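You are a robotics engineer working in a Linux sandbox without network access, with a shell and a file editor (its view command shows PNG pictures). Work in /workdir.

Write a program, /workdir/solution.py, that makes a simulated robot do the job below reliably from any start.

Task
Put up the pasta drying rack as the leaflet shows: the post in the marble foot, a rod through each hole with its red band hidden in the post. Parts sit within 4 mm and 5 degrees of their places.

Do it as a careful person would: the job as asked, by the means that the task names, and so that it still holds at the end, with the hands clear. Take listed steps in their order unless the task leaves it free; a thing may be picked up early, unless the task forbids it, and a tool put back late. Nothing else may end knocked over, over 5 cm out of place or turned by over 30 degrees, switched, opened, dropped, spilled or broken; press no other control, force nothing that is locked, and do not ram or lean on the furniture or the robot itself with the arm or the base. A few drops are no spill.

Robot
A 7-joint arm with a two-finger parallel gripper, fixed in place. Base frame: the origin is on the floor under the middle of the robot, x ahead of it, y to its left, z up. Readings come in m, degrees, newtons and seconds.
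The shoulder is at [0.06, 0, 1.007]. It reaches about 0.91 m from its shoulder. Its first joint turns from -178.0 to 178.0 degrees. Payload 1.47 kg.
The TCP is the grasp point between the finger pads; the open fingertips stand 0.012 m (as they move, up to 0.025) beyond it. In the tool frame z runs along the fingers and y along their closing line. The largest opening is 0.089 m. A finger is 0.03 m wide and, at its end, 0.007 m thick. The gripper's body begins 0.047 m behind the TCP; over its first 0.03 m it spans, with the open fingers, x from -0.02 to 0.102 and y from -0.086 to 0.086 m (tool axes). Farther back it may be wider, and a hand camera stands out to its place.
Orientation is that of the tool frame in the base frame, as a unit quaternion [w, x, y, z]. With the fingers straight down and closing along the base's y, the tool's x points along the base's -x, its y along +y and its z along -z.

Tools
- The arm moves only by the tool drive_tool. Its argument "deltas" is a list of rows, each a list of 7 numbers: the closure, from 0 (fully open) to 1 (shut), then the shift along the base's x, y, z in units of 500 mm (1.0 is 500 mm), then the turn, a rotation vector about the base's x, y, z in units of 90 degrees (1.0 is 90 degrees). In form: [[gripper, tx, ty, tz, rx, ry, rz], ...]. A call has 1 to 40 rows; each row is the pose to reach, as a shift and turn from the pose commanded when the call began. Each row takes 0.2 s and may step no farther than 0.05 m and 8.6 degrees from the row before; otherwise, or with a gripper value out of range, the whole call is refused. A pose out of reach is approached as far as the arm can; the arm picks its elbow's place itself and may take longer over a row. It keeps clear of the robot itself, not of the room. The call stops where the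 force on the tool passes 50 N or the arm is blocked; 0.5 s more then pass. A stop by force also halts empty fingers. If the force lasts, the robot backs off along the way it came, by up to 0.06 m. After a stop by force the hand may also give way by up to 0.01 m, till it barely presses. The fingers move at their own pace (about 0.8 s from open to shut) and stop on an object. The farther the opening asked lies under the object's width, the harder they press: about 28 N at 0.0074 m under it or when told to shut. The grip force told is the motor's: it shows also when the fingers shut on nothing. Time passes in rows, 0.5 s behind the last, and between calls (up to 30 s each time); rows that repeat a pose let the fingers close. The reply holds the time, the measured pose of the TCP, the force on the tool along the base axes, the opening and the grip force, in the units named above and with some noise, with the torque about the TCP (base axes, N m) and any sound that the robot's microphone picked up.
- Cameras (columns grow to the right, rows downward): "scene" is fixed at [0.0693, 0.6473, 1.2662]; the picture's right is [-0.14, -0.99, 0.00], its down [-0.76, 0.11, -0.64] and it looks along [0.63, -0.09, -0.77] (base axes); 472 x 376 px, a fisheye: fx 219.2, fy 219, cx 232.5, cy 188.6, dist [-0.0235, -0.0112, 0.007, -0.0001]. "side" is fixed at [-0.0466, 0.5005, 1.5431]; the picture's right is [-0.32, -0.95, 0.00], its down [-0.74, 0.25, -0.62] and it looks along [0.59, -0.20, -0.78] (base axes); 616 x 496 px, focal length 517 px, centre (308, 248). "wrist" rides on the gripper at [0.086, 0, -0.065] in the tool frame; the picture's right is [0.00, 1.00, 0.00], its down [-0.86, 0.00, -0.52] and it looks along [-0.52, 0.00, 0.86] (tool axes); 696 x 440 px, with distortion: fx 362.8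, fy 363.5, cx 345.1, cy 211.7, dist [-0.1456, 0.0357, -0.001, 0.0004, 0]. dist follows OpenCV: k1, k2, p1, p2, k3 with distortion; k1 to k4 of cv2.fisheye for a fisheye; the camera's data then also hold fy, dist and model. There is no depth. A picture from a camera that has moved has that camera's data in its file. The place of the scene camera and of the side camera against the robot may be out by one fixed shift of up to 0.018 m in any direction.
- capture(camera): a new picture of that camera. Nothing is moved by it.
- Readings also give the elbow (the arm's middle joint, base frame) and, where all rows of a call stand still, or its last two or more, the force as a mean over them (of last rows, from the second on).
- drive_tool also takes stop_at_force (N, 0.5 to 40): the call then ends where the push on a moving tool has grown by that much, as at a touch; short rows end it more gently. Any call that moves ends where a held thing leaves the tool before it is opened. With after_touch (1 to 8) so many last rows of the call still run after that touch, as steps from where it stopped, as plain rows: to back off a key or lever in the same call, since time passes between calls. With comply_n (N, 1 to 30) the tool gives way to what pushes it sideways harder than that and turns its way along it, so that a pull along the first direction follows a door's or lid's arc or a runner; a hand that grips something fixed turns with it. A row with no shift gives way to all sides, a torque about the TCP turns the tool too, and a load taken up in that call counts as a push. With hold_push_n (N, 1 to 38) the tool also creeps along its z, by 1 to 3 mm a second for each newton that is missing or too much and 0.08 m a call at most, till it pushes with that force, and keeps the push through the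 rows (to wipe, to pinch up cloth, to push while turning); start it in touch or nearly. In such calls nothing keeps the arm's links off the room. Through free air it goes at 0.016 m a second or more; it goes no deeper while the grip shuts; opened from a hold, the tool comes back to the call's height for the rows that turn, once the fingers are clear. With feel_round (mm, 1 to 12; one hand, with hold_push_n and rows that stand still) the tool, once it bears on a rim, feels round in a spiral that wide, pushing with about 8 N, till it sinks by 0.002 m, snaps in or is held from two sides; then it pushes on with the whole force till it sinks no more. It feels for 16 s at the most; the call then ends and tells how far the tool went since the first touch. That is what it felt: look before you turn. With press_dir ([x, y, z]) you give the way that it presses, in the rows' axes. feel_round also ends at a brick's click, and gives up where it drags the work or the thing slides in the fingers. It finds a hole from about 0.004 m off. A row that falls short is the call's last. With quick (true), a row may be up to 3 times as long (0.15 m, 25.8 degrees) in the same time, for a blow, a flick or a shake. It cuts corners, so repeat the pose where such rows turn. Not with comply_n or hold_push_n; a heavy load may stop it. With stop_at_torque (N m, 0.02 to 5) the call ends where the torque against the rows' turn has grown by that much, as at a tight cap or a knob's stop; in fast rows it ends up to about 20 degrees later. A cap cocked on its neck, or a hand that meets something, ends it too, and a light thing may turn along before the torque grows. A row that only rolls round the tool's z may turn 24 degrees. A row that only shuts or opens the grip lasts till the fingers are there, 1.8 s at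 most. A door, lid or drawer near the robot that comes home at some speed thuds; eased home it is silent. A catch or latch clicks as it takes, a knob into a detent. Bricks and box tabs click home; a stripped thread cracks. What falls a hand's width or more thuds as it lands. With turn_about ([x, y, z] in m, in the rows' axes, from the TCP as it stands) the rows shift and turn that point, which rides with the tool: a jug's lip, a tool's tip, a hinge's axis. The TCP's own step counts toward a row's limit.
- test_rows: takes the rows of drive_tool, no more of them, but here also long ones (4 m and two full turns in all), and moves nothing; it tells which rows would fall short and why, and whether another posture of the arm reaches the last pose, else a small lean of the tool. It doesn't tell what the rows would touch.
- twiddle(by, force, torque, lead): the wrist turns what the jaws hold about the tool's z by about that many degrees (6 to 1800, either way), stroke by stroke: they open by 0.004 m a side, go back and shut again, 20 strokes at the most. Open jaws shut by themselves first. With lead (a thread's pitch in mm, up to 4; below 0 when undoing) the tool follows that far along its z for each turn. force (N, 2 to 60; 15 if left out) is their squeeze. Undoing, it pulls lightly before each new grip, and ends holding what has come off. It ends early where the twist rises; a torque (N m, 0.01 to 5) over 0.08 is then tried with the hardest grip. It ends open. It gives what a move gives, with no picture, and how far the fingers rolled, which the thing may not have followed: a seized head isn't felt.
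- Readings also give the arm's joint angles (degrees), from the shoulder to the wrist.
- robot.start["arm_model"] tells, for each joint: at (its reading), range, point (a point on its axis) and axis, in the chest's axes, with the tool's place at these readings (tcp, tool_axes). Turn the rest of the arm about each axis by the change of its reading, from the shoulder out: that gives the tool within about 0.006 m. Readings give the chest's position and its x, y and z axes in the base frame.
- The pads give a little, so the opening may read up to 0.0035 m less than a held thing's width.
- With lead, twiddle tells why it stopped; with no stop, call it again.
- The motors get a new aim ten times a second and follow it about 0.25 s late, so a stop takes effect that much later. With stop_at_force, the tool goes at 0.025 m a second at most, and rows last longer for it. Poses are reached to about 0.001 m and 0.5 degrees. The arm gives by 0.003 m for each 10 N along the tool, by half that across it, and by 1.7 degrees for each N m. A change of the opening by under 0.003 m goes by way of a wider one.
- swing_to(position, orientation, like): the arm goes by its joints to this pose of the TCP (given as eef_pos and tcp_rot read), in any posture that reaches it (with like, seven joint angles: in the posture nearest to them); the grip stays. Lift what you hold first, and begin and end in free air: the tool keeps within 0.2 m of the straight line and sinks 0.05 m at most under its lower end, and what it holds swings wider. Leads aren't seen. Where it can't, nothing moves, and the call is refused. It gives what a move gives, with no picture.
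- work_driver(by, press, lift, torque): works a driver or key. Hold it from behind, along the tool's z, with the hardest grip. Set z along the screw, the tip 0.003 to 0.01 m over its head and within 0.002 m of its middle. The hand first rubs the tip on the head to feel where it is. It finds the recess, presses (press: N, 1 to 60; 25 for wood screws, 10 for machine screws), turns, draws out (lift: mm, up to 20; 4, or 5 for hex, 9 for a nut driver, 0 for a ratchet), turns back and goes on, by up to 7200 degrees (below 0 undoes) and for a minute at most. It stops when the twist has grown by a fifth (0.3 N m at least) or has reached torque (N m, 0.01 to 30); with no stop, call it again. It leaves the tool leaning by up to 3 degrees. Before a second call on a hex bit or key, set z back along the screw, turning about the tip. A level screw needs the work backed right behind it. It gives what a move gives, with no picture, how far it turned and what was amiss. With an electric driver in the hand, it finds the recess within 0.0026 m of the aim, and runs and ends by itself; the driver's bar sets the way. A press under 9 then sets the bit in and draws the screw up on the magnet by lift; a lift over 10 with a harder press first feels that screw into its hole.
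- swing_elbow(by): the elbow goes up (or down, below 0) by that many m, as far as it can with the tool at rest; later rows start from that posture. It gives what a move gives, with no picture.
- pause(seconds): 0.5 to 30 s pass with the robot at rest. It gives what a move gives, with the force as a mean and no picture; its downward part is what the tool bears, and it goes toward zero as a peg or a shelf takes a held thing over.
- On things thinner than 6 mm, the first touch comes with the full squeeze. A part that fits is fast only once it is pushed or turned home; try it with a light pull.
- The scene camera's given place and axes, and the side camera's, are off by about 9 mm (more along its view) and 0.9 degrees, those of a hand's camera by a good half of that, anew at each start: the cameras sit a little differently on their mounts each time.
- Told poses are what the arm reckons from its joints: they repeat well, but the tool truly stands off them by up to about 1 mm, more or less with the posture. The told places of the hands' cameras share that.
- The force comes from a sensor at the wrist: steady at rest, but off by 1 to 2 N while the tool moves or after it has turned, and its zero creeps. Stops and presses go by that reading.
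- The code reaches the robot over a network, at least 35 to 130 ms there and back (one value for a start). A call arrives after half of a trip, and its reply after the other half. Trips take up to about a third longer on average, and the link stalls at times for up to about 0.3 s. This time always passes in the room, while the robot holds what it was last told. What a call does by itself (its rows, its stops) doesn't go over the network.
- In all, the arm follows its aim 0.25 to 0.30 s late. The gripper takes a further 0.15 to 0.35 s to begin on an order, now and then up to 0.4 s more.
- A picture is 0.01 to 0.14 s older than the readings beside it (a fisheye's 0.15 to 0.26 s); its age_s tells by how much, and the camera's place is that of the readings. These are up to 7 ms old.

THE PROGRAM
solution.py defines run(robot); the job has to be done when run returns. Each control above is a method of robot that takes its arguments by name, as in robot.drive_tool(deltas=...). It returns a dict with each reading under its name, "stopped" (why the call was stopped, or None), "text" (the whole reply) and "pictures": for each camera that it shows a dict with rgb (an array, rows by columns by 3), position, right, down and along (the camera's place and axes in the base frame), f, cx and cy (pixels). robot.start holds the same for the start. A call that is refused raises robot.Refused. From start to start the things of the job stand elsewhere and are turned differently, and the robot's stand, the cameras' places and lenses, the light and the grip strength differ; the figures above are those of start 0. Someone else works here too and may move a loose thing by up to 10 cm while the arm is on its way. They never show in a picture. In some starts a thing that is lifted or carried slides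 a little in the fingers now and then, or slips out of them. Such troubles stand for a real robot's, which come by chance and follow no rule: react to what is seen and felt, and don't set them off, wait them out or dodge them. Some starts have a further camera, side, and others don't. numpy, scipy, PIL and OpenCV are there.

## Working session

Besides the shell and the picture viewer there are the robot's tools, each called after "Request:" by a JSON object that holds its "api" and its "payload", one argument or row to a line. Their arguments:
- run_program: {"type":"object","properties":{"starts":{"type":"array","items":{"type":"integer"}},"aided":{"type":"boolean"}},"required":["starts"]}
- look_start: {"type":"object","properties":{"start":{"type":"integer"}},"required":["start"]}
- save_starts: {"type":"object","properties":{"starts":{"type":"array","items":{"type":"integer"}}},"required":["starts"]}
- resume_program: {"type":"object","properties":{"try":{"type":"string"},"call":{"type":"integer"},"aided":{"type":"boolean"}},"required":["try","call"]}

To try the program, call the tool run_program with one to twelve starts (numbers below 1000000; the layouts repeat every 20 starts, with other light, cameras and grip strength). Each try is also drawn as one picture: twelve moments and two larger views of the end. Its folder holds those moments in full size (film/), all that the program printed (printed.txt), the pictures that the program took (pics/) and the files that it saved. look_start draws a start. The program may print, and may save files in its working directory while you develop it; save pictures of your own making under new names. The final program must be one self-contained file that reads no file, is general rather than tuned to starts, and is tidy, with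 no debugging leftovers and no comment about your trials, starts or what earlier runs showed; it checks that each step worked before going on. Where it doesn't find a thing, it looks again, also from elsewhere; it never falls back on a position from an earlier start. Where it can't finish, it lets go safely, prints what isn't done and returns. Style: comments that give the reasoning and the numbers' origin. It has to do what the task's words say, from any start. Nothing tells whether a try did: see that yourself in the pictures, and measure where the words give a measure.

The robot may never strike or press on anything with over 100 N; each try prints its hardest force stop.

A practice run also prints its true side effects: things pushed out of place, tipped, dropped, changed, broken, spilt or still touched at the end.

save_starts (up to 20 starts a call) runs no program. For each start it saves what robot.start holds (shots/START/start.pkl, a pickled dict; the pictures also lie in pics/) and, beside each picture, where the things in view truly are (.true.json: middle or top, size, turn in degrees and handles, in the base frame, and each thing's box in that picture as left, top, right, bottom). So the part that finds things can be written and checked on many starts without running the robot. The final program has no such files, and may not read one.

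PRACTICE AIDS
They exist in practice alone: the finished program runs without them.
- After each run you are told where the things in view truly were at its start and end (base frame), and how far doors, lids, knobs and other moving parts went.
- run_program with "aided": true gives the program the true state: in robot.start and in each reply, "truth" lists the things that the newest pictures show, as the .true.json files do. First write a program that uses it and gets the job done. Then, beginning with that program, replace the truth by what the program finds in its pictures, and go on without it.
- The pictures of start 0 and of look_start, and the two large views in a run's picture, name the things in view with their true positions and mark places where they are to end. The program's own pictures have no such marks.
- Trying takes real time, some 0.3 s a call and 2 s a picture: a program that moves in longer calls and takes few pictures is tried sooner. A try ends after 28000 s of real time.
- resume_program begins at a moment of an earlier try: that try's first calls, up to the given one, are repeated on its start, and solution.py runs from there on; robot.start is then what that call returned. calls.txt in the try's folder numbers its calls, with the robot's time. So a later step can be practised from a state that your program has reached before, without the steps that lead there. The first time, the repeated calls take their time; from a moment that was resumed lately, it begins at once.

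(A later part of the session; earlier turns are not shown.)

```bash
cd /workdir; cat dev/p4_arm.py; cat dev/ed.py; cat dev/build.sh; cat dev/hooks.py
```

```text
# ---------------------------------------------------------------- the arm
class Setback(Exception):
    """A step didn't work out; the job takes stock and tries again."""


class OutOfReach(Setback):
    """The arm found no way to a pose, and hasn't met anything."""


class Chain:
    """The arm's kinematics, for many postures (rows of joint angles) at once."""

    def __init__(self, start):
        model = start["arm_model"]
        chest = Pose(start["chest position"], np.transpose(start["chest axes"]))
        self.at = np.array(model["at"])
        self.low, self.high = np.transpose(model["range"])
        self.points, self.axes = chest(model["point"]), unit(model["axis"] @ chest.R.T)
        self.tool = chest * Pose(
            model["tcp"], Rotation.from_matrix(np.transpose(model["tool_axes"])).as_matrix())
        self.shoulder = self.points[0]

    def place(self, q):
        """The tool's positions and axes, and each joint's point and axis."""
        R, p = np.tile(np.eye(3), (len(q), 1, 1)), np.zeros((len(q), 3))
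        points, axes = np.empty((2, len(q), 7, 3))
        for j, (point, axis) in enumerate(zip(self.points, self.axes)):
            points[:, j], axes[:, j] = p + R @ point, R @ axis
            R = R @ turn(np.outer(q[:, j] - self.at[j], axis))
            p = points[:, j] - R @ point
        return p + R @ self.tool.p, R @ self.tool.R, points, axes

    @staticmethod
    def slopes(p, points, axes):
        """How the tool shifts and turns with each joint; a radian counts as 0.3 m."""
        return np.concatenate([np.cross(axes, p[:, None] - points), 0.3 * axes], 2)

    def solve(self, pose, q, rounds):
        """Postures near q that reach the pose (damped least squares), and which do."""
        for _ in range(rounds):
            p, R, points, axes = self.place(q)
            spin = Rotation.from_matrix(pose.R @ R.transpose(0, 2, 1)).as_rotvec()
            miss = np.hstack([pose.p - p, 0.3 * spin])
            J = self.slopes(p, points, axes)
            step = J @ np.linalg.solve(J.transpose(0, 2, 1) @ J + 1e-4 * np.eye(6),
                                       miss[..., None])
            step = np.degrees(step[..., 0])
            step /= np.maximum(1, np.abs(step).max(1, keepdims=True) / 25)
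            q = np.clip(q + step, self.low, self.high)
        return q, np.linalg.norm(miss, axis=1) < 1e-3


class Stance(namedtuple("Stance", "told points axes zeros")):
    """The arm at one moment: the tool's pose as told, and each joint's point and axis.
    zeros.off is how far the joints truly stand from their readings (rad)."""

    def twists(self, frame):
        """How a frame on the tool shifts and turns, in its own axes, with each joint."""
        axes = self.axes @ frame.R
        return np.hstack([np.cross(frame.inv()(self.points), axes), axes])

    @property
    def error(self):
        """Takes a told pose of the tool to the true one."""
        return Pose().nudged(self.zeros.off @ self.twists(Pose()))

    @property
    def tool(self):
        return self.error * self.told


def hand_balls(gap):
    """Balls (x, y, z, radius; tool frame) that fill the hand: measured on pictures of it."""
    y, z = gap / 2, tip_depth(gap)
    half = [(x, y + 0.0035, z - dz, 0.0045) for x in (-0.011, 0, 0.011) for dz in (0.0045, 0.013)]
    half += [(x, y + 0.006, z - 0.026, 0.008) for x in (-0.009, 0.009)]
    half += [(0, y + 0.010, z - 0.046, 0.016), (0, y + 0.030, z - 0.066, 0.020),
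             (0, 0.028, -0.068, 0.028), (0, 0.018, -0.105, 0.037), (0, 0.012, -0.140, 0.042)]
    middle = [(0, 0, -0.068, 0.026), (-0.042, 0, -0.102, 0.026), (0.091, 0, -0.079, 0.023),
              (0.060, 0, -0.105, 0.015), (0, 0, -0.185, 0.052), (0, 0, -0.245, 0.058)]
    return np.vstack([half, np.multiply(half, [1, -1, 1, 1]), middle])


def laden_balls(shape, held):
    """The same, with a rod or the post in the fingers."""
    _, low, high, radius = shape
    axis = held(np.outer(np.linspace(low + radius / 2, high - radius / 2, 14), Z))
    return np.vstack([hand_balls(2 * radius), np.column_stack([axis, [radius] * len(axis)])])


def sagging_balls(held):
    """Balls that fill the space into which a rod swings if the grip slackens: its longer
    end sinks round the pads, by up to some 45 degrees before it would fall out."""
    end = held(np.sign((held.p - PADS) @ held.R[:, 2]) * ROD_HALF * Z) - PADS
    sunk = [turn(Y * -np.sign(end[0]) * angle) @ end for angle in (15, 30, 45)]
    return np.array([[*(PADS + share * arm), ROD_R] for arm in sunk for share in (0.5, 0.75, 1)])


def hand_room(poses, gap, parts):
    """How near the hand comes to any of the parts on its way through the poses."""
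    balls = hand_balls(gap)
    centres = np.array([pose(balls[:, :3]) for pose in way_through(poses, 0.005, 2)])
    return min(((part.distance(centres) - balls[:, 3]).min() for part in parts), default=1)


class Room:
    """What the arm has to keep off: the table, the parts and the leaflet."""

    def __init__(self):
        self.parts, self.leaflet = [], None
        self.floor = TABLE_Z + 0.22     # till the table has been seen, keep well over it

    def gaps(self, points):
        """How far the points are from each thing, which makes the first axis."""
        gaps = [points[..., 2] - self.floor] + [part.distance(points) for part in self.parts]
        if self.leaflet:
            # Its face leans back by 28 degrees. Behind its depth there may be a wall.
            depth, width, height = LEAFLET
            back, aside, up = np.moveaxis(self.leaflet.inv()(points), -1, 0)
            beside = np.minimum(np.abs(aside) - width / 2 - 0.02, depth - back)
            gaps.append(np.max([0.47 * up - 0.88 * back, up - height, beside], 0))
        return np.array(gaps)


class Arm:
    """The robot: its readings, straight moves, checked swings and pictures."""

    def __init__(self, robot, room):
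        self.robot, self.room = robot, room
        self.chain = Chain(robot.start)
        self.dice = np.random.default_rng(0)
        self.whim = 0                   # how far chance sways the choice among options
        self.load = self.held = None    # the part in the fingers, and its pose in the tool
        # The first joint's zero only turns the whole room, the last one's the mount.
        self.zeros = Unknown(np.radians([0.01, 0.2, 0.2, 0.2, 0.2, 0.2, 0.01]))
        self.read(robot.start)
        self.order = self.stance.told   # the pose last commanded
        self.opening = FULL_GAP         # and the opening
        told = robot.start["pictures"]["wrist"]
        axes = np.column_stack([told[k] for k in ("right", "down", "along")])
        camera = Pose(told["position"], Rotation.from_matrix(axes).as_matrix())
        self.mount = Part(None, self.pose.inv() * camera, (5, 5, 8, 0.8, 0.8, 0.8))

    @property
    def pose(self):
        return self.stance.tool

    @property
    def aim(self):
        return self.stance.error * self.order

    @property
    def closure(self):
        return float(np.clip(1 - self.opening / FULL_GAP, 0, 1))

    def read(self, reply):
        """Take in a reply; says whether the call was stopped."""
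        w, x, y, z = reply["tcp_rot"]
        told = Pose(reply["eef_pos"], Rotation.from_quat([x, y, z, w]).as_matrix())
        self.joints, self.gap = np.array(reply["joint angles"]), reply["finger_gap"]
        _, _, points, axes = self.chain.place(self.joints[None])
        self.stance = Stance(told, points[0], axes[0], self.zeros)
        self.force = np.array(reply.get("mean force", reply["wrist_force"]))  #DEV
        self.moment = np.array(reply["moment"])  #DEV
        if reply["stopped"]:
            self.order = told
        if self.load:
            self.load.pose = self.pose * self.held
            if self.gap < self.load.shape.radius:
                self.load = None
                raise Setback("the part has left the fingers")
        return bool(reply["stopped"])

    def bearing(self, point):
        return azimuth_of(point - self.chain.shoulder)

    def rest(self):
        self.read(self.robot.pause(seconds=0.5))

    def look(self):
        self.rest()     # the arm settles for half a second, and a picture is a little old
        picture = self.robot.capture(camera="wrist")["pictures"]["wrist"]
        gap = max(self.gap, 2 * self.load.shape.radius if self.load else 0)
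        return View(picture, self.stance, gap, self.mount)

    def grip(self, gap):
        if gap != self.opening:
            self.opening = gap
            self.read(self.robot.drive_tool(deltas=[[self.closure, 0, 0, 0, 0, 0, 0]] * 2))

    def slide(self, *poses, limit=None, step=0.02):
        """Go straight through the poses; says whether the tool got there without the
        push on it growing by limit (N)."""
        way = way_through([self.order, *(self.stance.error.inv() * p for p in poses)], step, 5)
        guard = {"stop_at_force": limit} if limit else {}
        for first in range(1, len(way), 40):
            rows = [[self.closure, *((pose.p - self.order.p) / 0.5).tolist(),
                     *(turn_between(self.order.R, pose.R) / 90).tolist()]
                    for pose in way[first:first + 40]]
            self.order = way[first + len(rows) - 1]
            if self.read(self.robot.drive_tool(deltas=rows, **guard)):
                return False
        return True

    def move(self, *poses, **how):
        """A straight move on which nothing is to be met."""
        if not self.slide(*poses, **how) or np.linalg.norm(self.pose.p - self.aim.p) > 0.006:
            raise Setback("a move fell short")

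    def balls(self):
        """The hand as it is now, with its load."""
        return laden_balls(self.load.shape, self.held) if self.load else hand_balls(self.gap)

    def link_room(self, q, balls):
        """For each posture, the room round the arm's links: to things, and to the hand."""
        p, R, points, axes = self.chain.place(q)
        hand, radii = p[:, None] + balls[:, :3] @ R.transpose(0, 2, 1), balls[:, 3]
        elbow, wrist = points[:, 3:4], points[:, 5:6]
        forearm = wrist - np.array([0, 0.09, 0.18, 0.27])[:, None] * axes[:, 4:5]
        links = np.concatenate([forearm, elbow], 1)
        # The links are about 0.065 m in radius, as is the column under the shoulder.
        top = self.chain.shoulder
        own = np.minimum(to_segment(hand, top - Z, top), to_segment(hand, top, elbow))
        own = np.minimum(own, to_segment(hand, forearm[:, 2:3], elbow))
        own = np.minimum((own - radii).min(1), to_segment(wrist[:, 0], top - Z, top) - 0.08)
        return np.minimum(self.room.gaps(links).min((0, 2)), own) - 0.065

    def clearances(self, q, wary):
        """A column for each posture: the room round the links, then between the hand and
        each thing. wary adds the same for a rod that sags."""
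        p, R, _, _ = self.chain.place(q)
        rows = [self.link_room(q, self.balls())]
        for balls in [self.balls()] + ([sagging_balls(self.held)] if wary else []):
            centres = p[:, None] + balls[:, :3] @ R.transpose(0, 2, 1)
            rows.append((self.room.gaps(centres) - balls[:, 3]).min(2))
        return np.vstack(rows)

    def postures(self, poses, balls):
        """Postures at the first pose from which the tool can go straight on through the
        others, as (strain, joint angles), the easiest first."""
        chain = self.chain
        seeds = self.dice.uniform([-70, -40, -80, 60, -170, -60, -170],
                                  [70, 60, 80, 150, 170, 120, 170], (250, 7))
        seeds[:, 0] += self.bearing(poses[0].p)
        seeds[:150, 4] /= 3
        q, reached = chain.solve(poses[0], np.vstack([seeds, self.joints]), 30)
        q = first = q[reached]
        if not len(q):
            return []
        strain = np.zeros(len(q))
        for pose in way_through(poses, 0.04, 10):
            q, reached = chain.solve(pose, q, 6)
            spare = np.minimum(q - chain.low, chain.high - q)
            room = self.link_room(q, balls)
            p, _, points, axes = chain.place(q)
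            agility = np.linalg.svd(chain.slopes(p, points, axes), compute_uv=False)[:, -1]
            # Wanted: joints 25 degrees off their ends, 0.05 m round the links, and no
            # singular posture near, as swings from there are refused. Further, an elbow
            # that isn't swung out and a wrist that isn't turned over.
            wants = np.column_stack([spare / 25, room / 0.05, agility / 0.05])
            here = (3 * np.sum(np.maximum(1 - wants, 0) ** 2, 1) + axes[:, 3, 2] ** 2
                    + (q[:, 4] / 120) ** 2 + 2 * (q[:, 5] < 0))
            fine = reached & (room > 0.01) & (spare.min(1) > 4)
            strain = np.maximum(strain, np.where(fine, here, np.inf))
        strain += np.abs(first - self.joints).max(1) / 600
        return [(strain[n], first[n]) for n in np.argsort(strain) if strain[n] < np.inf]

    def least_cost(self, options, balls):
        """Cost plus strain of the best of travel()'s options; infinite if none will do."""
        return min((cost + strain for cost, poses in options.values()
                    for strain, _ in self.postures(poses, balls)), default=np.inf)

    def swings_clear(self, starts, ends, roomy):
        """Which of these swings by the joints pass only postures that are roomy(). Where
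        the tool strays or sinks more than swing_to allows, the robot would choose a way of
        its own, so those are out too."""
        q = np.linspace(starts, ends, 40, axis=1).reshape(-1, 7)
        p = self.chain.place(q)[0].reshape(-1, 40, 3)
        strays = to_segment(p, p[:, :1], p[:, -1:] + 1e-6).max(1) > 0.18
        sinks = p[:, :, 2].min(1) < np.minimum(p[:, 0, 2], p[:, -1, 2]) - 0.04
        return roomy(q).reshape(-1, 40).all(1) & ~strays & ~sinks

    def stopovers(self, goal, count=120):
        """Postures by which a detour may go: each joint some way to the goal, and the tool
        over the direct swing. It stays within 0.07 m of that, as the walls are unknown."""
        chain, dice = self.chain, self.dice
        share = np.clip(dice.uniform(-0.5, 1.5, (count, 1)), 0, 1)
        p = chain.place(self.joints + share * (goal - self.joints))[0]
        p += np.c_[dice.uniform(-0.07, 0.07, (count, 2)), 0.35 * dice.random(count) ** 2]
        shares = np.clip(share + dice.normal(0, 0.25, (count, 7)), 0, 1)
        q = self.joints + shares * (goal - self.joints) + dice.normal(0, 8, (count, 7))
        q, _ = chain.solve(Pose(p, chain.place(q)[1]), q, 10)
        return np.clip(q, chain.low + 8, chain.high - 8)

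    def route(self, goal, margin, wary):
        """Postures to swing through, ending with the goal, that leave this margin (less
        near a tight end); None if no such way is found."""
        ends = np.array([self.joints, goal])
        at_ends = self.clearances(ends, wary)[:, None]

        def roomy(q):
            away = np.abs(q[:, None] - ends).max(2)
            need = np.minimum((at_ends - 0.004 + 0.0004 * away).min(2), margin)
            return np.all(self.clearances(q, wary) > need, 0)

        def length(stops):
            return np.linalg.norm(np.diff([self.joints, *stops, goal], axis=0), axis=1).sum()

        if self.swings_clear(ends[:1], ends[1:], roomy)[0]:
            return [goal]
        stops = self.stopovers(goal)
        out, on = (self.swings_clear(stops, end, roomy) for end in ends)
        if np.any(out & on):
            return [min(stops[out & on], key=lambda stop: length([stop])), goal]
        pairs = np.array(sorted(product(stops[out], stops[on]), key=length)[:200])
        if len(pairs):
            pairs = pairs[self.swings_clear(pairs[:, 0], pairs[:, 1], roomy)]
        return [*pairs[0], goal] if len(pairs) else None

    def best_route(self, goal):
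        """The route that leaves the most room."""
        demands = [(0.035, False), (0.018, False)]
        if self.load and self.load.shape is ROD:
            demands = [(0.03, True), (0.018, True), *demands]
        for demand in demands:
            way = self.route(goal, *demand)
            if way:
                if len(demands) > 2: trace("route", demand)  #DEV
                return way
        return None

    def swing(self, goal):
        """The robot leaves the direct swing if that tips a load by over 20 degrees on the
        way. In pieces of 70 degrees it doesn't."""
        pieces = int(np.linalg.norm(goal - self.joints) / 70) + 1 if self.load else 1
        way = np.linspace(self.joints, goal, pieces + 1)[1:]
        for q, p, R, points, axes in zip(way, *self.chain.place(way)):
            order = Stance(None, points, axes, self.zeros).error.inv() * Pose(p, R)
            x, y, z, w = Rotation.from_matrix(order.R).as_quat().tolist()
            reply = self.robot.swing_to(position=order.p.tolist(), orientation=[w, x, y, z],
                                        like=q.tolist())
            self.order = order
            if self.read(reply):
                raise Setback("a swing was stopped")

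    def travel(self, options):
        """options: for each name, a cost and the poses that are to follow one another.
        Swing to the first pose of the best and return its name; None if there is no way."""
        ranked, tried = [], []
        for name, (cost, poses) in options.items():
            cost += self.whim * self.dice.random()
            ranked += [(cost + strain, name, q) for strain, q in self.postures(poses, self.balls())]
        for strain, name, goal in sorted(ranked, key=lambda entry: entry[0]):
            if len(tried) == 8:
                break
            if any(np.abs(goal - other).max() < 25 for other in tried):
                continue
            tried.append(goal)
            way = self.best_route(goal)
            trace("travel", name, round(strain, 2), np.int32(goal), way and len(way))  #DEV
            if way is None:
                continue
            try:
                for q in way:
                    self.swing(q)
                return name
            except self.robot.Refused:
                continue
        return None


def sub(f,a,b):
    f='/workdir/dev/'+f; t=open(f).read(); assert t.count(a)==1,(f,a,t.count(a)); open(f,'w').write(t.replace(a,b))
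def between(f,a,b,new):
    f='/workdir/dev/'+f; t=open(f).read(); i=t.index(a); j=t.index(b,i) if b else len(t); open(f,'w').write(t[:i]+new+t[j:])
P1,P2,P3,P4,P5,P6='p1_geom.py p2_edges.py p3_find.py p4_arm.py p5_job.py p6_work.py'.split()
cd /workdir
if [ "$1" = final ]; then cat dev/p[0-9]_*.py | grep -v '#DEV$' > solution.py; else cat dev/p[0-9]_*.py $1 dev/hooks.py > solution.py; fi
python3 -c "import ast;ast.parse(open('solution.py').read())"


# ---- development tracing
import pickle as _pk, time as _tm
_FITS, _ROB = [], [None]
_MODEL = {'arm_model': {'at': [75.27, -21.92, 0.34, 132.83, 0.11, 68.97, -104.55], 'range': [[-175.0, 175.0], [-116.0, 118.0], [-175.0, 175.0], [-3.0, 181.0], [-175.0, 175.0], [-95.0, 178.0], [-175.0, 175.0]], 'point': [[0.06, 0.0, 0.0], [0.06, 0.0, 0.0], [0.0322, -0.1058, 0.2718], [0.0443, -0.0586, 0.2914], [0.1309, 0.278, 0.2415], [0.1309, 0.278, 0.2415], [0.15, 0.3518, 0.1447]], 'axis': [[0.0, 0.0, 1.0], [-0.9671, 0.2542, 0.0], [-0.0949, -0.361, 0.9277], [-0.9685, 0.249, -0.0022], [0.2333, 0.9045, -0.357], [-0.9683, 0.2496, -0.0004], [0.0009, 0.0019, -1.0]], 'slides': [False, False, False, False, False, False, False], 'tcp': [0.1501, 0.3521, -0.0051], 'tool_axes': [[-1.0, -0.0016, -0.0009], [-0.0016, 1.0, 0.0019], [0.0009, 0.0019, -1.0]]}, 'chest position': [0.0, -0.0, 1.0069], 'chest axes': [[1.0, 0.0, 0.0], [0.0, 1.0, 0.0], [0.0, 0.0, 1.0]]}
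def _fmt(x):
    if isinstance(x, Pose):
        return "<" + " ".join("%.1f" % v for v in x.p * 1000) + " | " + " ".join("%.2f" % v for v in turn_between(np.eye(3), x.R)) + ">"
    if isinstance(x, (np.ndarray, list, tuple)): return "[" + " ".join(_fmt(v) for v in x) + "]"
    if isinstance(x, (float, np.floating)): return "%.4g" % round(float(x), 4)
    return str(x)
_print = print
def _log(*a):
    with open("trace.txt", "a") as f: _print(*a, file=f)
def print(*a): _print("#%d" % _ROB[0].n, *a); _log("#%d" % _ROB[0].n, "!!", *a)
def trace(*a): _log("#%d" % _ROB[0].n, *map(_fmt, a))
_vi = View.__init__
def _init(s, picture, *a):
    _vi(s, picture, *a); s.num = _ROB[0].pics; s.meta = {k: v for k, v in picture.items() if k != "rgb"}
View.__init__ = _init
def trace_fit(views, parts):
    pp = lambda p: (p.p, p.R)
    v = views[-1]
    _FITS.append(dict(call=_ROB[0].n, views=[(v.num, v.meta, (pp(v.stance.told), v.stance.points, v.stance.axes, v.jitter.off), v.gap) for v in views], mount=pp(v.mount.pose), mount0=pp(v.mount.prior), zeros=v.stance.zeros.off,
                      parts=[(getattr(p.shape.outline,'__name__','rim_outline'), pp(p.pose), pp(p.prior), p.slack, p.seen, p.share) for p in parts]))
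class _Wrap:
    def __init__(s, r):
        s.r, s.start, s.Refused, s.n, s.pics = r, dict(r.start), r.Refused, 0, 0
        if "wrist" not in (s.start.get("pictures") or {}) or "joint angles" not in s.start or "arm_model" not in s.start:
            _log("resumed", list(s.start))
            s.start.update(r.pause(seconds=0.5)); s.start["pictures"] = r.capture(camera="wrist")["pictures"]
            for k, v in _MODEL.items(): s.start.setdefault(k, v)
        s.joints = s.start["joint angles"]
    def __getattr__(s, name):
        def call(**kw):
            s.n += 1
            try: out = getattr(s.r, name)(**kw)
            except s.Refused as e:
                _log("#%d" % s.n, "REFUSED", name, str(e)[:40], np.int32(s.joints), np.int32(kw.get("like", []))); raise
            s.joints = out.get("joint angles", s.joints)
            if name == "capture" and kw["camera"] == "wrist": s.pics += 1
            if out.get("stopped"): _log("#%d" % s.n, "stopped:", out["stopped"].replace("the force on the tool changed by as much as was asked", "limit").split("; the commanded")[0][:150], out.get("wrist_force"))
            for k in out:
                if "sound" in k or "hear" in k: _log("#%d" % s.n, "SOUND", k, out[k])
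            s.last = out
            if name != "capture": open("texts.txt", "a").write("#%d %s %s\n%s\n" % (s.n, name, {k: v for k, v in kw.items() if k != "deltas"}, out.get("text")))
            return out
        return call
_run = run
def run(robot):
    _ROB[0] = _Wrap(robot); del _FITS[:]; t = _tm.time(); c = _tm.process_time()
    try: _run(_ROB[0])
    finally:
        _pk.dump(_FITS, open("fits.pkl", "wb"))
        print("real %.0f cpu %.0f pics %d" % (_tm.time() - t, _tm.process_time() - c, _ROB[0].pics))
```

```bash
cd /workdir; cat dev/p1_geom.py dev/p3_find.py
```

```text
from collections import namedtuple
from contextlib import suppress
from functools import partial
from itertools import product, starmap

import cv2
import numpy as np
from scipy import ndimage
from scipy.spatial.transform import Rotation

# ---------------------------------------------------------------- the kit
# Measures of the furniture and the parts, in m and degrees.
TABLE_Z = 0.740
FOOT_R, FOOT_TOP = 0.085, TABLE_Z + 0.032
MOUTH = (0.0082, 0.0152)        # half sides of the socket
TENON = (0.008, 0.015)          # half sides of the post's tenon
TENON_LEN = 0.024
POST_R, POST_LEN = 0.018, 0.258  # the round part, from the tenon's shoulder up
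HOLE_MOUTH = (0.0069, 0.0077)   # half width and half height of a hole's bevelled mouth
HOLES = range(8)
HOLE_Z = 0.105 + 0.019 * np.array(HOLES)
HOLE_TURN = 22.5 * np.array(HOLES) - 90
ROD_R, ROD_HALF, BAND_HALF = 0.006, 0.130, 0.016
BEVEL = 0.002                   # on the rods' ends, the post's top and the foot's rim
REST_Z = TABLE_Z + 0.018        # axis of a rod on its rest
LEAFLET = (0.193, 0.420, 0.265)  # depth, width and height, as it stands

X, Y, Z = np.eye(3)

FULL_GAP = 0.089                # the gripper's largest opening
PADS = 0.018 * Z                # where the fingers hold a part's axis, in the tool frame


# ---------------------------------------------------------------- geometry
def unit(v):
    return v / np.maximum(np.linalg.norm(v, axis=-1, keepdims=True), 1e-12)


def turn(degrees):
    """Rotation matrix of a rotation vector in degrees."""
    return Rotation.from_rotvec(degrees, degrees=True).as_matrix()


def turn_between(a, b):
    """Rotation vector (degrees, outer axes) that takes the axes a to b."""
    return Rotation.from_matrix(b @ a.T).as_rotvec(degrees=True)


def level(azimuth):
    return turn(Z * azimuth)[:, 0]


def azimuth_of(v):
    return float(np.degrees(np.arctan2(v[1], v[0])))


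def wrap(degrees, period=360):
    return (degrees + period / 2) % period - period / 2


class Pose:
    """A frame: origin p and axes R (as columns). a * b chains, a(x) maps points."""

    def __init__(self, p=(0, 0, 0), R=np.eye(3)):
        self.p, self.R = np.array(p, float), np.array(R, float)

    def __mul__(self, other):
        return Pose(self(other.p), self.R @ other.R)

    def __call__(self, points):
        return np.asarray(points) @ self.R.T + self.p

    def inv(self):
        return Pose(-self.p @ self.R, self.R.T)

    def shifted(self, by):
        return Pose(self.p + by, self.R)

    def nudged(self, step):
        """Moved in its own axes by three shifts (m) and three turns (rad)."""
        return self * Pose(step[:3], turn(np.degrees(step[3:])))

    def offset(self, other):
        """The step by which nudged() reaches the other pose."""
        d = self.inv() * other
        return np.r_[d.p, Rotation.from_matrix(d.R).as_rotvec()]


def lying(point, azimuth):
    """Frame of a lying rod or post: z along it, x up."""
    along = level(azimuth)
    return Pose(point, np.column_stack([Z, np.cross(along, Z), along]))


def hand_axes(heading, tilt):
    """Fingers down, then leaning by tilt toward the heading; the camera is behind."""
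    return turn(Z * heading) @ turn(Y * (180 - tilt))


def way_through(poses, length, angle):
    """The straight way through the poses, in steps of at most that length and angle."""
    way = list(poses[:1])
    for a, b in zip(poses, poses[1:]):
        shift, spin = b.p - a.p, turn_between(a.R, b.R)
        count = int(max(np.linalg.norm(shift) / length, np.linalg.norm(spin) / angle)) + 1
        way += [Pose(a.p + f * shift, turn(f * spin) @ a.R)
                for f in np.linspace(0, 1, count + 1)[1:]]
    return way


def to_segment(points, a, b):
    """Distances of points from the segment a-b."""
    d = b - a
    share = np.sum((points - a) * d, -1, keepdims=True) / np.sum(d * d, -1, keepdims=True)
    return np.linalg.norm(points - a - np.clip(share, 0, 1) * d, axis=-1)


# ---------------------------------------------------------------- finding
class Plan:
    """A view redrawn from above, as if all in it lay at one height."""

    def __init__(self, view, height, cell):
        camera = view.camera
        ahead = camera.R[:, 2] / -camera.R[2, 2]
        span = np.arange(-0.6, 0.6, cell)
        self.view, self.cell = view, cell
        self.points = (camera.p + (camera.p[2] - height) * ahead
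                       + span[:, None, None] * X + span[None, :, None] * Y)
        pixels = view.project(self.points)
        self.valid = sample(view.clear(), pixels) > 0.99
        red, green, wood = np.moveaxis(sample(view.channels, pixels), -1, 0)
        # The least yellow third of a picture is grey (table, walls, marble), so its
        # tint is the camera's cast.
        grey = self.valid & (wood <= np.percentile(wood[self.valid], 35))
        self.bright, self.red, self.wood = (
            np.where(self.valid, c - np.median(c[grey]), 0) for c in (green, red - green, wood))

    def beside(self, image, by):
        """The image as it reads at a shift (m) from each cell."""
        return np.roll(image, -np.int32(np.round(by[:2] / self.cell)), (0, 1))

    def read(self, image, points):
        return sample(image, ((points - self.points[0, 0]) / self.cell)[..., 1::-1])

    def hides(self, eye, points):
        """Which points at the plan's height have wood in front of them."""
        return self.read(ndimage.maximum_filter(self.wood, 3), points[None])[0] > 0.55

    def best(self, score):
        return self.points[np.unravel_index(np.argmax(score), score.shape)]


def grid(along, a, across, b):
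    """The 2-D array of shifts a[i] * along + b[j] * across."""
    return np.reshape(a, (-1, 1, 1)) * along + np.reshape(b, (1, -1, 1)) * across


def find_foot(view):
    """The foot is the grey disc that is brighter than what lies round it. Its shape is
    FOOT where the empty socket shows, else RIM."""
    plan = Plan(view, FOOT_TOP, 0.003)
    grey = np.float32(plan.wood < 0.45)
    # Where wood is in the way, a wider blur fills in from round about.
    light, weight = (cv2.GaussianBlur(c, (0, 0), 1.5) + 0.05 * cv2.GaussianBlur(c, (0, 0), 5)
                     for c in (grey * plan.bright, grey))
    pale = light / (weight + 1e-3)
    steps = [plan.beside(pale, 0.074 * n) - plan.beside(pale, 0.104 * n)
             for n in spokes(np.arange(0, 360, 15))]
    score = np.sort(steps, 0)[3:12].mean(0)
    for _ in range(3):
        centre = plan.best(score)
        # Rods may hide the far rim. The light decides which edge of the near side shows.
        rims = [Part(FOOT._replace(outline=partial(rim_outline, near=near)), Pose(centre),
                     (20, 20, 6, 0.01, 0.01, 0.01)) for near in (None, -BEVEL, FOOT.low)]
        fit([view], rims, 12, [plan])
        rim = max(rims, key=lambda rim: 2 * rim.agree - rim.seen)
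        if rim.share > 0.7 and abs(rim.pose.p[2] - FOOT_TOP) < 0.025:
            return find_socket(view, rim) or Part(RIM, rim.pose)
        score[np.linalg.norm(plan.points - centre, axis=-1) < 0.05] = -1
    return None


def find_socket(view, rim):
    """The foot, turned so that its socket covers the darkest patch in its middle."""
    inside = grid(X, np.linspace(-1, 1, 9) * MOUTH[0], Y, np.linspace(-1, 1, 17) * MOUTH[1])
    turned = [rim.pose * Pose(R=turn(Z * a)) for a in range(0, 180, 3)]
    darkest = min(turned, key=lambda pose: sample(view.rgb, view.project(pose(inside))).sum())
    foot = Part(FOOT, darkest, (5, 5, 5, 0.01, 0.01, 10))
    fit([view], [foot], 4)
    return foot if foot.seen > 50 and foot.share > 0.8 else None


def find_leaflet(views, foot, outward):
    """The frame at the middle of the leaflet's lower edge, x toward its back. That edge is
    a step from dark to bright beyond the foot, as long as the leaflet is wide."""
    ranges, sides = np.arange(0.09, 0.33, 0.003), np.linspace(-1, 1, 121) * LEAFLET[1]
    found = [(0.03, None)]
    for view in views:
        plan = Plan(view, TABLE_Z, 0.003)
        paper = np.where(plan.valid & (plan.wood < 0.55), plan.bright, np.nan)
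        for heading in outward + np.arange(-60, 61, 2):
            lines = foot.pose.p + grid(level(heading), ranges, level(heading + 90), sides)
            # Bare table counts against a place; what is hidden counts neither way.
            rise = np.nan_to_num(np.gradient(plan.read(paper, lines), axis=0) - 0.1)
            score = ndimage.uniform_filter1d(rise, 61, axis=1, mode="constant")
            x, y, _ = lines[np.unravel_index(score.argmax(), score.shape)]
            found.append((score.max(), Pose([x, y, TABLE_Z], turn(Z * heading))))
    return max(found, key=lambda f: f[0])[1]


def find_rods(view):
    """Loose rods: a red patch with a strip of wood running through it."""
    plan = Plan(view, REST_Z, 0.002)
    count, _, stats, centres = cv2.connectedComponentsWithStats(np.uint8(plan.red > 0.65))
    wood = np.clip(plan.wood, 0, 0.8) * (plan.red < 0.45)
    rods = []
    for n in range(1, count):
        if not 25 < stats[n, cv2.CC_STAT_AREA] < 300:     # a band covers 96 cells
            continue
        centre = plan.points[0, 0] + plan.cell * np.r_[centres[n][::-1], 0]
        headings = np.arange(0, 180, 1.0)
        lines = centre + spokes(headings)[:, None] * np.linspace(-0.125, 0.125, 80)[:, None]
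        cover = plan.read(wood, lines).mean(1)
        if cover.max() < 0.3:
            continue
        heading = headings[ndimage.gaussian_filter1d(cover, 1.5, mode="wrap").argmax()]
        rod = Part(ROD, lying(centre, heading), (6, 10, 10, 5, 2, 0.01))
        fit([view], [rod], 6)
        if rod.seen > 40 and rod.share > 0.65:
            rods.append(rod)
    return rods


def find_post(view):
    """The lying post: on the table or, had it fallen, across the rods or the foot."""
    heights = TABLE_Z + POST_R + np.array([0, 0.015, 0.03])
    return next(filter(None, (find_post_at(view, height) for height in heights)), None)


def find_post_at(view, height):
    """A wooden strip of the post's width and length, with little wood on both sides.
    The dark holes then tell which end is its top, and how it is rolled."""
    plan = Plan(view, height, 0.003)
    # What is out of sight may be wood or not.
    wood = np.float32(np.where(plan.valid, (plan.wood > 0.55) & (plan.red < 0.45), 0.5))
    span = plan.cell * np.arange(-50, 51)
    found = []
    for heading in range(0, 180, 2):
        along, across = (np.abs(grid(X, span, Y, span) @ level(heading + a)) for a in (0, 90))
        strip = (along < 0.141) & (across < 0.016)
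        verge = (along < 0.150) & (across < 0.028) & ((across > 0.020) | (along > 0.143))
        score = cv2.filter2D(wood, -1, strip / strip.sum() - 0.5 * verge / verge.sum())
        found.append((score.max(), heading, plan.best(score)))
    score, heading, centre = max(found, key=lambda f: f[0])
    if score < 0.65:
        return None
    rim = POST_R * spokes(HOLE_TURN[MARK_HOLES])
    guesses = []
    for way in (heading, heading + 180):
        for shift in np.arange(-0.012, 0.013, 0.003) - (POST_LEN - TENON_LEN) / 2:
            for roll in range(-90, 90, 6):
                pose = lying(centre, way) * Pose(shift * Z, turn(Z * roll))
                facing = rim @ unit(pose.inv()(view.camera.p) * [1, 1, 0]) / POST_R
                marks = (rim * np.sign(facing)[:, None])[:, None] + np.multiply.outer(
                    np.column_stack([HOLE_Z[MARK_HOLES], [0.08] * 7]), Z)
                hole, plain = sample(view.channels[..., RED], view.project(pose(marks))).T
                guesses.append((np.clip(plain - hole, 0, 1) @ facing ** 2, pose))
    posts = [Part(POST, pose, (4, 10, 10, 5, 2, 10))
             for _, pose in sorted(guesses, key=lambda g: -g[0])[:8]]
    fit([view], posts, 6)
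    post = max(posts, key=lambda p: p.share)
    # The holes form a helix, so a fit that is a hole or two off still agrees to 3/4.
    return post if post.seen > 80 and post.share > 0.8 else None
```

```bash
cd /workdir; cat dev/p2_edges.py; cat dev/sim.py
```

```text
# ---------------------------------------------------------------- pictures
# An edge is sought in the channel that falls across it, going outward.
RED, GREEN, WOOD = range(3)


def tip_depth(gap):
    """How far the fingertips stand beyond the TCP: an arc from shut to open."""
    return 0.0245 - 0.013 * (gap / FULL_GAP) ** 2


def finger_blocks(gap):
    """Corners (tool frame) of three blocks round one finger: tip, shank and knuckle."""
    y, z = gap / 2, tip_depth(gap)
    return [np.array([(x, y + dy, z - dz) for x in (-0.015, 0.015) for dy in ys for dz in zs])
            for ys, zs in (((0, 0.008), (0, 0.045)), ((0, 0.013), (0.013, 0.045)),
                           ((0.002, 0.021), (0.036, 0.055)))]


def sample(image, pixels):
    """Values of an image at a 2-D array of pixels; 0 outside it."""
    return cv2.remap(np.float32(image), np.float32(pixels), None, cv2.INTER_LINEAR)


class View:
    """A picture of the hand's camera, taken with the arm at rest."""

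    def __init__(self, picture, stance, gap, mount):
        self.stance, self.gap, self.mount = stance, gap, mount
        # What calibrating leaves unexplained, such as the rounding of the readings.
        self.jitter = Unknown(np.r_[[0.00025] * 3, np.radians([0.06] * 3)])
        self.focal = np.array([picture["f"], picture.get("fy", picture["f"])])
        self.centre = np.array([picture["cx"], picture["cy"]])
        self.dist = np.r_[picture.get("dist", []), np.zeros(5)][:5]
        self.rgb = cv2.GaussianBlur(np.float32(picture["rgb"]), (0, 0), 0.7)
        # Logarithms make edges alike in any light; the 4 quiets the grain in the dark.
        red, green, blue = np.moveaxis(np.log(self.rgb + 4), -1, 0)
        self.channels = np.dstack([red, green, 2 * (red - blue)])

    @property
    def camera(self):
        return self.stance.tool * self.mount.pose.nudged(self.jitter.off)

    def pixels(self, q):
        """Pixels of points in the camera's frame; far outside for those not ahead."""
        k1, k2, p1, p2, k3 = self.dist
        depth = np.maximum(q[..., 2], 0.4 * np.hypot(q[..., 0], q[..., 1]) + 1e-6)
        x, y = q[..., 0] / depth, q[..., 1] / depth
        r2 = x * x + y * y
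        k = 1 + r2 * (k1 + r2 * (k2 + r2 * k3))
        bent = np.stack([x * k + 2 * p1 * x * y + p2 * (r2 + 2 * x * x),
                         y * k + 2 * p2 * x * y + p1 * (r2 + 2 * y * y)], -1)
        return bent * self.focal + self.centre

    def project(self, points):
        return self.pixels(self.camera.inv()(points))

    def clear(self):
        """Mask of the pixels that the fingers don't cover."""
        mask = np.ones(self.rgb.shape[:2], np.float32)
        for side in (-1, 1):
            for block in finger_blocks(self.gap):
                corners = self.project(self.stance.tool(block * [1, side, 1]))
                cv2.fillConvexPoly(mask, cv2.convexHull(np.int32(corners)), 0)
        return mask


# ---------------------------------------------------------------- outlines
# An outline is a table of the edge points that show from an eye, in the part's own
# frame. Columns: the point, the edge's direction, the outward direction, the channel.
def edge_rows(points, along, outward, channel):
    rows = np.empty((len(points), 10))
    rows[:, :3], rows[:, 3:6], rows[:, 6:9], rows[:, 9] = points, along, outward, channel
    return rows


def spokes(degrees):
    a = np.radians(degrees)
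    return np.column_stack([np.cos(a), np.sin(a), 0 * a])


def flanks(eye, radius, heights):
    """The two lines along which the eye grazes a wooden cylinder round z."""
    half = np.degrees(np.arccos(min(1, radius / np.hypot(*eye[:2]))))
    return np.vstack([edge_rows(radius * n + np.outer(heights, Z), Z, n, WOOD)
                      for n in spokes(azimuth_of(eye) + np.array([-half, half]))])


def ring(eye, radius, height, outward, channel):
    """The middle of the half circle round z that faces the eye."""
    n = spokes(azimuth_of(eye) + np.linspace(-40, 40, 7))
    return edge_rows(radius * n + height * Z, np.cross(Z, n), outward * Z, channel)


def end_outline(eye, radius, height):
    """Which rim bounds a bevelled end depends on how steeply the eye looks along it."""
    out = np.sign(height)
    steep = (eye[2] - height) * out / np.hypot(*eye[:2])
    if abs(steep) < 1:
        radius -= BEVEL
    else:
        height -= out * BEVEL
    return ring(-np.sign(steep) * eye, radius, height, out, WOOD)


def rod_outline(eye):
    bare = np.linspace(BAND_HALF + 0.005, ROD_HALF - 0.006, 12)
    return np.vstack([flanks(eye, ROD_R, np.r_[-bare, bare]),
                      *(ring(eye, ROD_R, s * BAND_HALF, -s, GREEN) for s in (-1, 1)),
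                      *(end_outline(eye, ROD_R, s * ROD_HALF) for s in (-1, 1))])


def rim_outline(eye, near=None):
    """The foot's far rim, which stands sharply against the table. near adds the other
    half, at that height on the foot's side."""
    n = spokes(np.arange(0, 360, 6))
    rows = edge_rows(FOOT_R * n - BEVEL * Z, np.cross(Z, n), n, GREEN)
    far = n @ eye < FOOT_R - 0.005
    if near is None:
        return rows[far]
    rows[~far, 2] = near
    return rows


def foot_outline(eye):
    rows = [rim_outline(eye)]
    for out, along, a, b in ((X, Y, *MOUTH), (Y, X, *MOUTH[::-1])):
        line = np.outer(np.linspace(-0.8, 0.8, int(b / 0.001)) * b, along)
        rows += [edge_rows(s * a * out + line, along, -s * out, GREEN) for s in (-1, 1)]
    return np.vstack(rows)


def hole_outline(eye, k):
    """Rim of hole k on the side that faces the eye, where it isn't seen too flat."""
    axis = level(HOLE_TURN[k])
    axis = axis * np.sign(axis @ eye)
    spoke = spokes(np.arange(0, 360, 20))[:, :2] * HOLE_MOUTH
    across = spoke @ [np.cross(Z, axis), Z]
    points = across + HOLE_Z[k] * Z + np.outer(np.sqrt(POST_R ** 2 - spoke[:, 0] ** 2), axis)
    normal = unit(points * [1, 1, 0])
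    along = unit(np.cross(normal, across))
    rows = edge_rows(points, along, np.cross(normal, along), WOOD)
    return rows[np.sum(normal * unit(eye - points), 1) > 0.4]


def tenon_outline(eye):
    """Edges of the tenon's lower half between a face that shows and one that doesn't."""
    sides = [(X, TENON[0]), (Y, TENON[1]), (-X, TENON[0]), (-Y, TENON[1])]
    rows = [np.zeros((0, 10))]
    for (n, a), (m, b) in zip(sides, sides[1:] + sides[:1]):
        if (eye @ n > a) != (eye @ m > b):
            line = np.outer(np.linspace(-0.9, -0.55, 4) * TENON_LEN, Z)
            rows.append(edge_rows(a * n + b * m + line, Z, n + m, WOOD))
        if (eye @ n > a) != (eye[2] < -TENON_LEN):
            line = np.outer(np.linspace(-0.85, 0.85, int(b / 0.0015)) * b, m)
            rows.append(edge_rows(a * n - TENON_LEN * Z + line, m, n - Z, WOOD))
    return np.vstack(rows)


# The fifth hole shows from one side only, so the other seven serve as marks.
MARK_HOLES = [0, 1, 2, 3, 5, 6, 7]


def shaft_outline(eye):
    """The post without its tenon, as it stands in the foot."""
    rows = flanks(eye, POST_R, np.linspace(0.006, POST_LEN - 0.006, 50))
    for z, angle in zip(HOLE_Z, HOLE_TURN):     # a hole notches the flank
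        aside = rows[:, :3] @ level(angle + 90)
        rows = rows[np.hypot(aside, rows[:, 2] - z) > 0.009]
    return np.vstack([rows, end_outline(eye, POST_R, POST_LEN),
                      *(hole_outline(eye, k) for k in MARK_HOLES)])


def post_outline(eye):
    return np.vstack([shaft_outline(eye), tenon_outline(eye)])


# ---------------------------------------------------------------- fitting
# A shape: its outline, and the cylinder round z (from, to, radius) that it fills.
Shape = namedtuple("Shape", "outline low high radius")
ROD = Shape(rod_outline, -ROD_HALF, ROD_HALF, ROD_R)
POST = Shape(post_outline, -TENON_LEN, POST_LEN, POST_R)
FOOT = Shape(foot_outline, TABLE_Z - FOOT_TOP, 0, FOOT_R)
SHAFT = POST._replace(outline=shaft_outline, low=0)
RIM = FOOT._replace(outline=rim_outline)


class Unknown:
    """Numbers to be fitted: off from what was expected, by about slack at most."""

    def __init__(self, slack):
        self.slack, self.off = np.array(slack), np.zeros(len(slack))

    def correct(self, step):
        self.off = self.off + step


class Part(Unknown):
    """A part and where it is believed to be."""

    def __init__(self, shape, pose, slack=(0.01,) * 6):
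        self.shape = shape
        self.expect(pose, slack)

    def expect(self, pose, slack):
        """slack: how far the pose may be off, along (mm) and about (degrees) its axes."""
        super().__init__(np.r_[np.array(slack[:3]) / 1000, np.radians(slack[3:])])
        self.pose = self.prior = pose
        self.seen = self.agree = 0
        return self

    def correct(self, step):
        super().correct(step)
        self.pose = self.prior.nudged(self.off)

    @property
    def share(self):
        """Of the outline in view, the share that has an edge where the pose puts it.
        A handful of points proves nothing, so they count as 20 at least."""
        return self.agree / max(self.seen, 20)

    def distance(self, points):
        """How far points are outside the part."""
        x, y, z = np.moveaxis(self.pose.inv()(points), -1, 0)
        aside = np.hypot(x, y) - self.shape.radius
        beyond = np.maximum(self.shape.low - z, z - self.shape.high)
        return np.where(np.minimum(aside, beyond) > 0, np.hypot(aside, beyond),
                        np.maximum(aside, beyond))

    def hides(self, eye, points):
        """Which points this rod or post covers, or nearly so, as seen from the eye."""
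        eye, points = self.pose.inv()(eye), self.pose.inv()(points)
        sight = points - eye
        share = -(sight[:, :2] @ eye[:2]) / np.sum(sight[:, :2] ** 2, 1)
        nearest = eye + np.clip(share, 0, 1)[:, None] * sight
        return to_segment(nearest, self.shape.low * Z,
                          self.shape.high * Z) < self.shape.radius + 0.002


def match_edges(view, clear, part, reach, others):
    """Seek each outline point's edge within reach pixels. Gives the number of points
    in view, the distances to the edges found, and those distances' derivatives by the
    part's pose and by the camera's."""
    to_camera = view.camera.inv() * part.pose
    rows = part.shape.outline(to_camera.inv().p)
    q = to_camera(rows[:, :3])
    at = view.pixels(q)
    slope = np.stack([view.pixels(q + 1e-5 * e) - at for e in np.eye(3)], -1) / 1e-5
    along, outward = (np.einsum("nij,nj->ni", slope, rows[:, c:c + 3] @ to_camera.R.T)
                      for c in (3, 6))
    normal = unit(along)[:, ::-1] * [1, -1]
    normal *= np.sign(np.sum(normal * outward, 1))[:, None]
    steps = np.arange(-reach - 2.5, reach + 2.6, 0.5)
    line = at[:, None] + steps[:, None] * normal[:, None]
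    free = ndimage.minimum_filter1d(sample(clear, line), 7, axis=1) > 0.99
    in_view = free[:, len(steps) // 2].copy()
    for other in others:
        if other is not part:
            in_view &= ~other.hides(view.camera.p, part.pose(rows[:, :3]))
    index = np.arange(len(rows))
    falls = -np.gradient(sample(view.channels, line), 0.5, axis=1)
    # Wood is yellower than marble and walls, and brighter than all else.
    falls[..., WOOD] = np.maximum(falls[..., WOOD], falls[..., RED])
    fall = falls[index, :, np.int32(rows[:, 9])] * free
    # The nearer of two like edges wins. The channel picks the edge; the change of
    # plain colour, which is linear in how much of a pixel is covered, places it.
    score = fall * np.exp(-0.5 * (steps / reach) ** 2) * (np.abs(steps) <= reach)
    peak = np.clip(score.argmax(1), 4, len(steps) - 5)
    change = np.linalg.norm(np.gradient(sample(view.rgb, line), axis=1), axis=2)
    window = peak[:, None] + np.arange(-4, 5)
    weight = change[index[:, None], window]
    weight = np.maximum(weight - 0.5 * weight.max(1, keepdims=True), 0) + 1e-9
    distance = np.sum(weight * steps[window], 1) / weight.sum(1)
    found = in_view & (fall[index, peak] > 0.05)    # 5 % a pixel stands out of the grain
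    by_q = np.einsum("ni,nij->nj", normal, slope)
    by_point = by_q @ to_camera.R
    by_part = np.hstack([by_point, np.cross(rows[:, :3], by_point)])
    by_camera = -np.hstack([by_q, np.cross(q, by_q)])
    return in_view.sum(), distance[found], by_part[found], by_camera[found]


def fit(views, parts, reach, others=(), calibrate=False):
    """Move the parts till their outlines lie on the pictures' edges: Gauss-Newton with a
    shrinking search. others may hide them. To calibrate, the camera's mount and the
    joints' zeros are fitted too."""
    unknowns = list(parts)
    if calibrate:
        unknowns += [views[0].mount, views[0].stance.zeros, *(view.jitter for view in views)]
    stiffness = np.concatenate([u.slack ** -2.0 for u in unknowns])
    columns = dict(zip(unknowns, np.split(np.arange(len(stiffness)),
                                          np.cumsum([len(u.slack) for u in unknowns]))))
    clear = [view.clear() for view in views]
    for span in np.round(2 * np.r_[reach, np.geomspace(reach, 2, 6), 2, 2]) / 2:
        normal = np.diag(stiffness)
        pull = -stiffness * np.concatenate([u.off for u in unknowns])
        for part in parts:
            part.seen = part.agree = 0
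            for view, mask in zip(views, clear):
                seen, miss, by_part, by_camera = match_edges(view, mask, part, span, others)
                terms = {part: by_part}
                if calibrate:
                    terms[view.mount] = terms[view.jitter] = by_camera
                    terms[view.stance.zeros] = by_camera @ view.stance.twists(view.camera).T
                at = np.concatenate([columns[u] for u in terms])
                slopes = np.hstack(list(terms.values()))
                weighted = slopes.T / (1 + (miss / (0.5 * span)) ** 2) ** 2
                normal[np.ix_(at, at)] += weighted @ slopes
                pull[at] += weighted @ miss
                part.seen += seen
                part.agree += np.sum(np.abs(miss) < 1.2)
        steps = np.linalg.solve(normal, pull)
        for u in unknowns:
            u.correct(steps[columns[u]])
    trace_fit(views, parts)  #DEV


def nearness(views, clear, part, others):
    """A rough mark for a guess: points with an edge near count for it, others against."""
    matches = [match_edges(view, mask, part, 8, others) for view, mask in zip(views, clear)]
    return sum(np.sum(1 / (1 + (miss / 4) ** 2)) - 0.4 * seen for seen, miss, _, _ in matches)


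def refit(views, part, guesses, slack, others=()):
    """Fit a part from its believed pose and from the likeliest guesses; keep the best.
    A fit that stays near the believed pose has a head start, so that one stray edge
    doesn't carry it off, and what a view can't tell stays as it was."""
    others = [other for other in others if other is not part]
    clear = [view.clear() for view in views]
    rivals = sorted((Part(part.shape, pose, slack) for pose in guesses),
                    key=lambda rival: -nearness(views, clear, rival, others))[:6]
    rivals.insert(0, Part(part.shape, part.pose, slack))
    fit(views, rivals, 10, others)
    fit(views, [part.expect(part.pose, slack)], 4, others)
    best = max(part, *rivals,
               key=lambda p: 2 * p.agree - p.seen + 5 * (p is part) + 4 * (p is rivals[0]))
    part.pose, part.seen, part.agree = best.pose, best.seen, best.agree
    trace_fit(views, [part])  #DEV


# kinematic dry run with perfect sight: sim.py [-v] starts
import lib
from lib import *
from ld import *
import time
G=lib.__dict__
V='-v' in sys.argv
stat={}
def tr(*a):
    if a[0]=='travel':
        stat[a[-1]]=stat.get(a[-1],0)+1; stat['max']=max(stat.get('max',0),float(a[2]))
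    if a[0]=='route': stat[a[1]]=stat.get(a[1],0)+1
    if V and a[0] in('travel','costs'): print(*a)
G['trace']=tr
rng=np.random.default_rng(1)
class Sim(Fake):
    def __init__(s,st):
        s.start=st; s.ch=Chain(st); s.q=np.array(st['joint angles'],float); s.gap=0.089; s.n=0; s.deg=0
        st.update(s.rep())
    def pose(s): p,R,_,_=s.ch.place(s.q[None]); return Pose(p[0],R[0])
    def rep(s,stop=None):
        s.n+=1; P=s.pose(); x,y,z,w=Rotation.from_matrix(P.R).as_quat()
        return {'tcp_rot':[w,x,y,z],'eef_pos':P.p,'joint angles':s.q,'finger_gap':s.gap,'wrist_force':[0,0,0],'moment':[0,0,0],'stopped':stop}
    def pause(s,seconds): return s.rep()
    def capture(s,camera): return s.start
    def swing_to(s,position,orientation,like):
        J=s.job; d=np.abs(s.q-like).max(); s.deg+=d
        if J.arm.load and J.arm.load.shape is ROD:
            p,R,_,_=s.ch.place(np.linspace(s.q,like,10)); m=J.foot.pose.inv()(p+R@J.arm.held.p)
            for k,v in (('pieces',1),('over',np.mean(np.hypot(*m.T[:2])<0.14)),('off',np.mean(m[:,0]<-0.25))): stat[k]=round(stat.get(k,0)+float(v),1)
        s.q=np.array(like); return s.rep()
    def drive_tool(s,deltas,stop_at_force=None):
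        P=s.pose(); J=s.job
        assert 1<=len(deltas)<=40
        for r in np.array(deltas):
            T=Pose(P.p+r[1:4]*.5,turn(r[4:]*90)@P.R); s.q=s.ch.solve(T,s.q[None],5)[0][0]
            pad=T(0.018*Z); w=max([2*p.shape.radius for p in s.things if p.distance(pad)<0.002],default=0)
            if not J.arm.load: s.gap=max(0.089*(1-r[0]),w)
            elif J.arm.load.shape is POST and stop_at_force==3 and (T*J.arm.held).p[2]<FOOT_TOP+0.022: return s.rep('x')
            elif J.arm.load.shape is POST and stop_at_force==8 and (T*J.arm.held).p[2]<FOOT_TOP: return s.rep('x')
            elif J.arm.load.shape is ROD and stop_at_force and rng.random()<JAM: return s.rep('x')
        return s.rep()
JAM=0.02 if '-j' in sys.argv else 0
def fit(views,parts,*a,**k):
    for p in parts: p.seen=p.agree=100
G['fit']=fit; G['refit']=lambda v,p,*a: fit(v,[p])
def measure(self,views,holes):
    for k in holes:
        if k in self.placed:
            e=self.offset(k)
            if len(holes)==1 and rng.random()<0.25: e+=rng.choice([-0.003,0.003])
            self.placed[k].pose=self.hole(k)*Pose(e*Z)
    self.update_room()
Bench.measure_rack=measure
for s in [int(a) for a in sys.argv[1:] if a[0]!='-']:
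    st=load(s); T=truth(s); N=lambda n:[t for t in T if t['name']==n]
    pt=N('rack post')[0]; h=pt['yaw']+90
    c=np.array(pt['centre'])+turn(Z*h)@[0.053,0.355,0]
    foot=Part(FOOT,Pose([*c[:2],FOOT_TOP],turn(Z*h)))
    post=Part(POST,lying(pt['centre'],h)*Pose(-0.117*Z,turn(Z*float(__import__('os').environ.get('ROLL',15)))))
    rods=[Part(ROD,lying(t['centre'],t['yaw']+90)) for t in N('drying rod')]
    R=Sim(st); R.things=[post,*rods]
    G['find_foot']=lambda v: foot; G['find_post']=lambda v: post
    G['find_rods']=lambda v,*a: [r for r in rods if r.pose.p[2]<0.8]
    G['find_leaflet']=lambda *a: Pose(np.r_[c[:2],TABLE_Z]+0.15*level(h)+rng.uniform(-.1,.1)*level(h+90),turn(Z*h))
    class J(Job):
        def __init__(self,r): super().__init__(r); R.job=self
    G['Job']=J; stat.clear(); t=time.time()
    print('== start',s,len(rods),'rods',end=' ')
    run(R)
    for r in R.job.loose: print('left',foot.pose.inv()(r.pose.p).round(3))
    print('   calls',R.n,'deg',int(R.deg),stat,'cpu %.0f'%(time.time()-t),flush=True)
```

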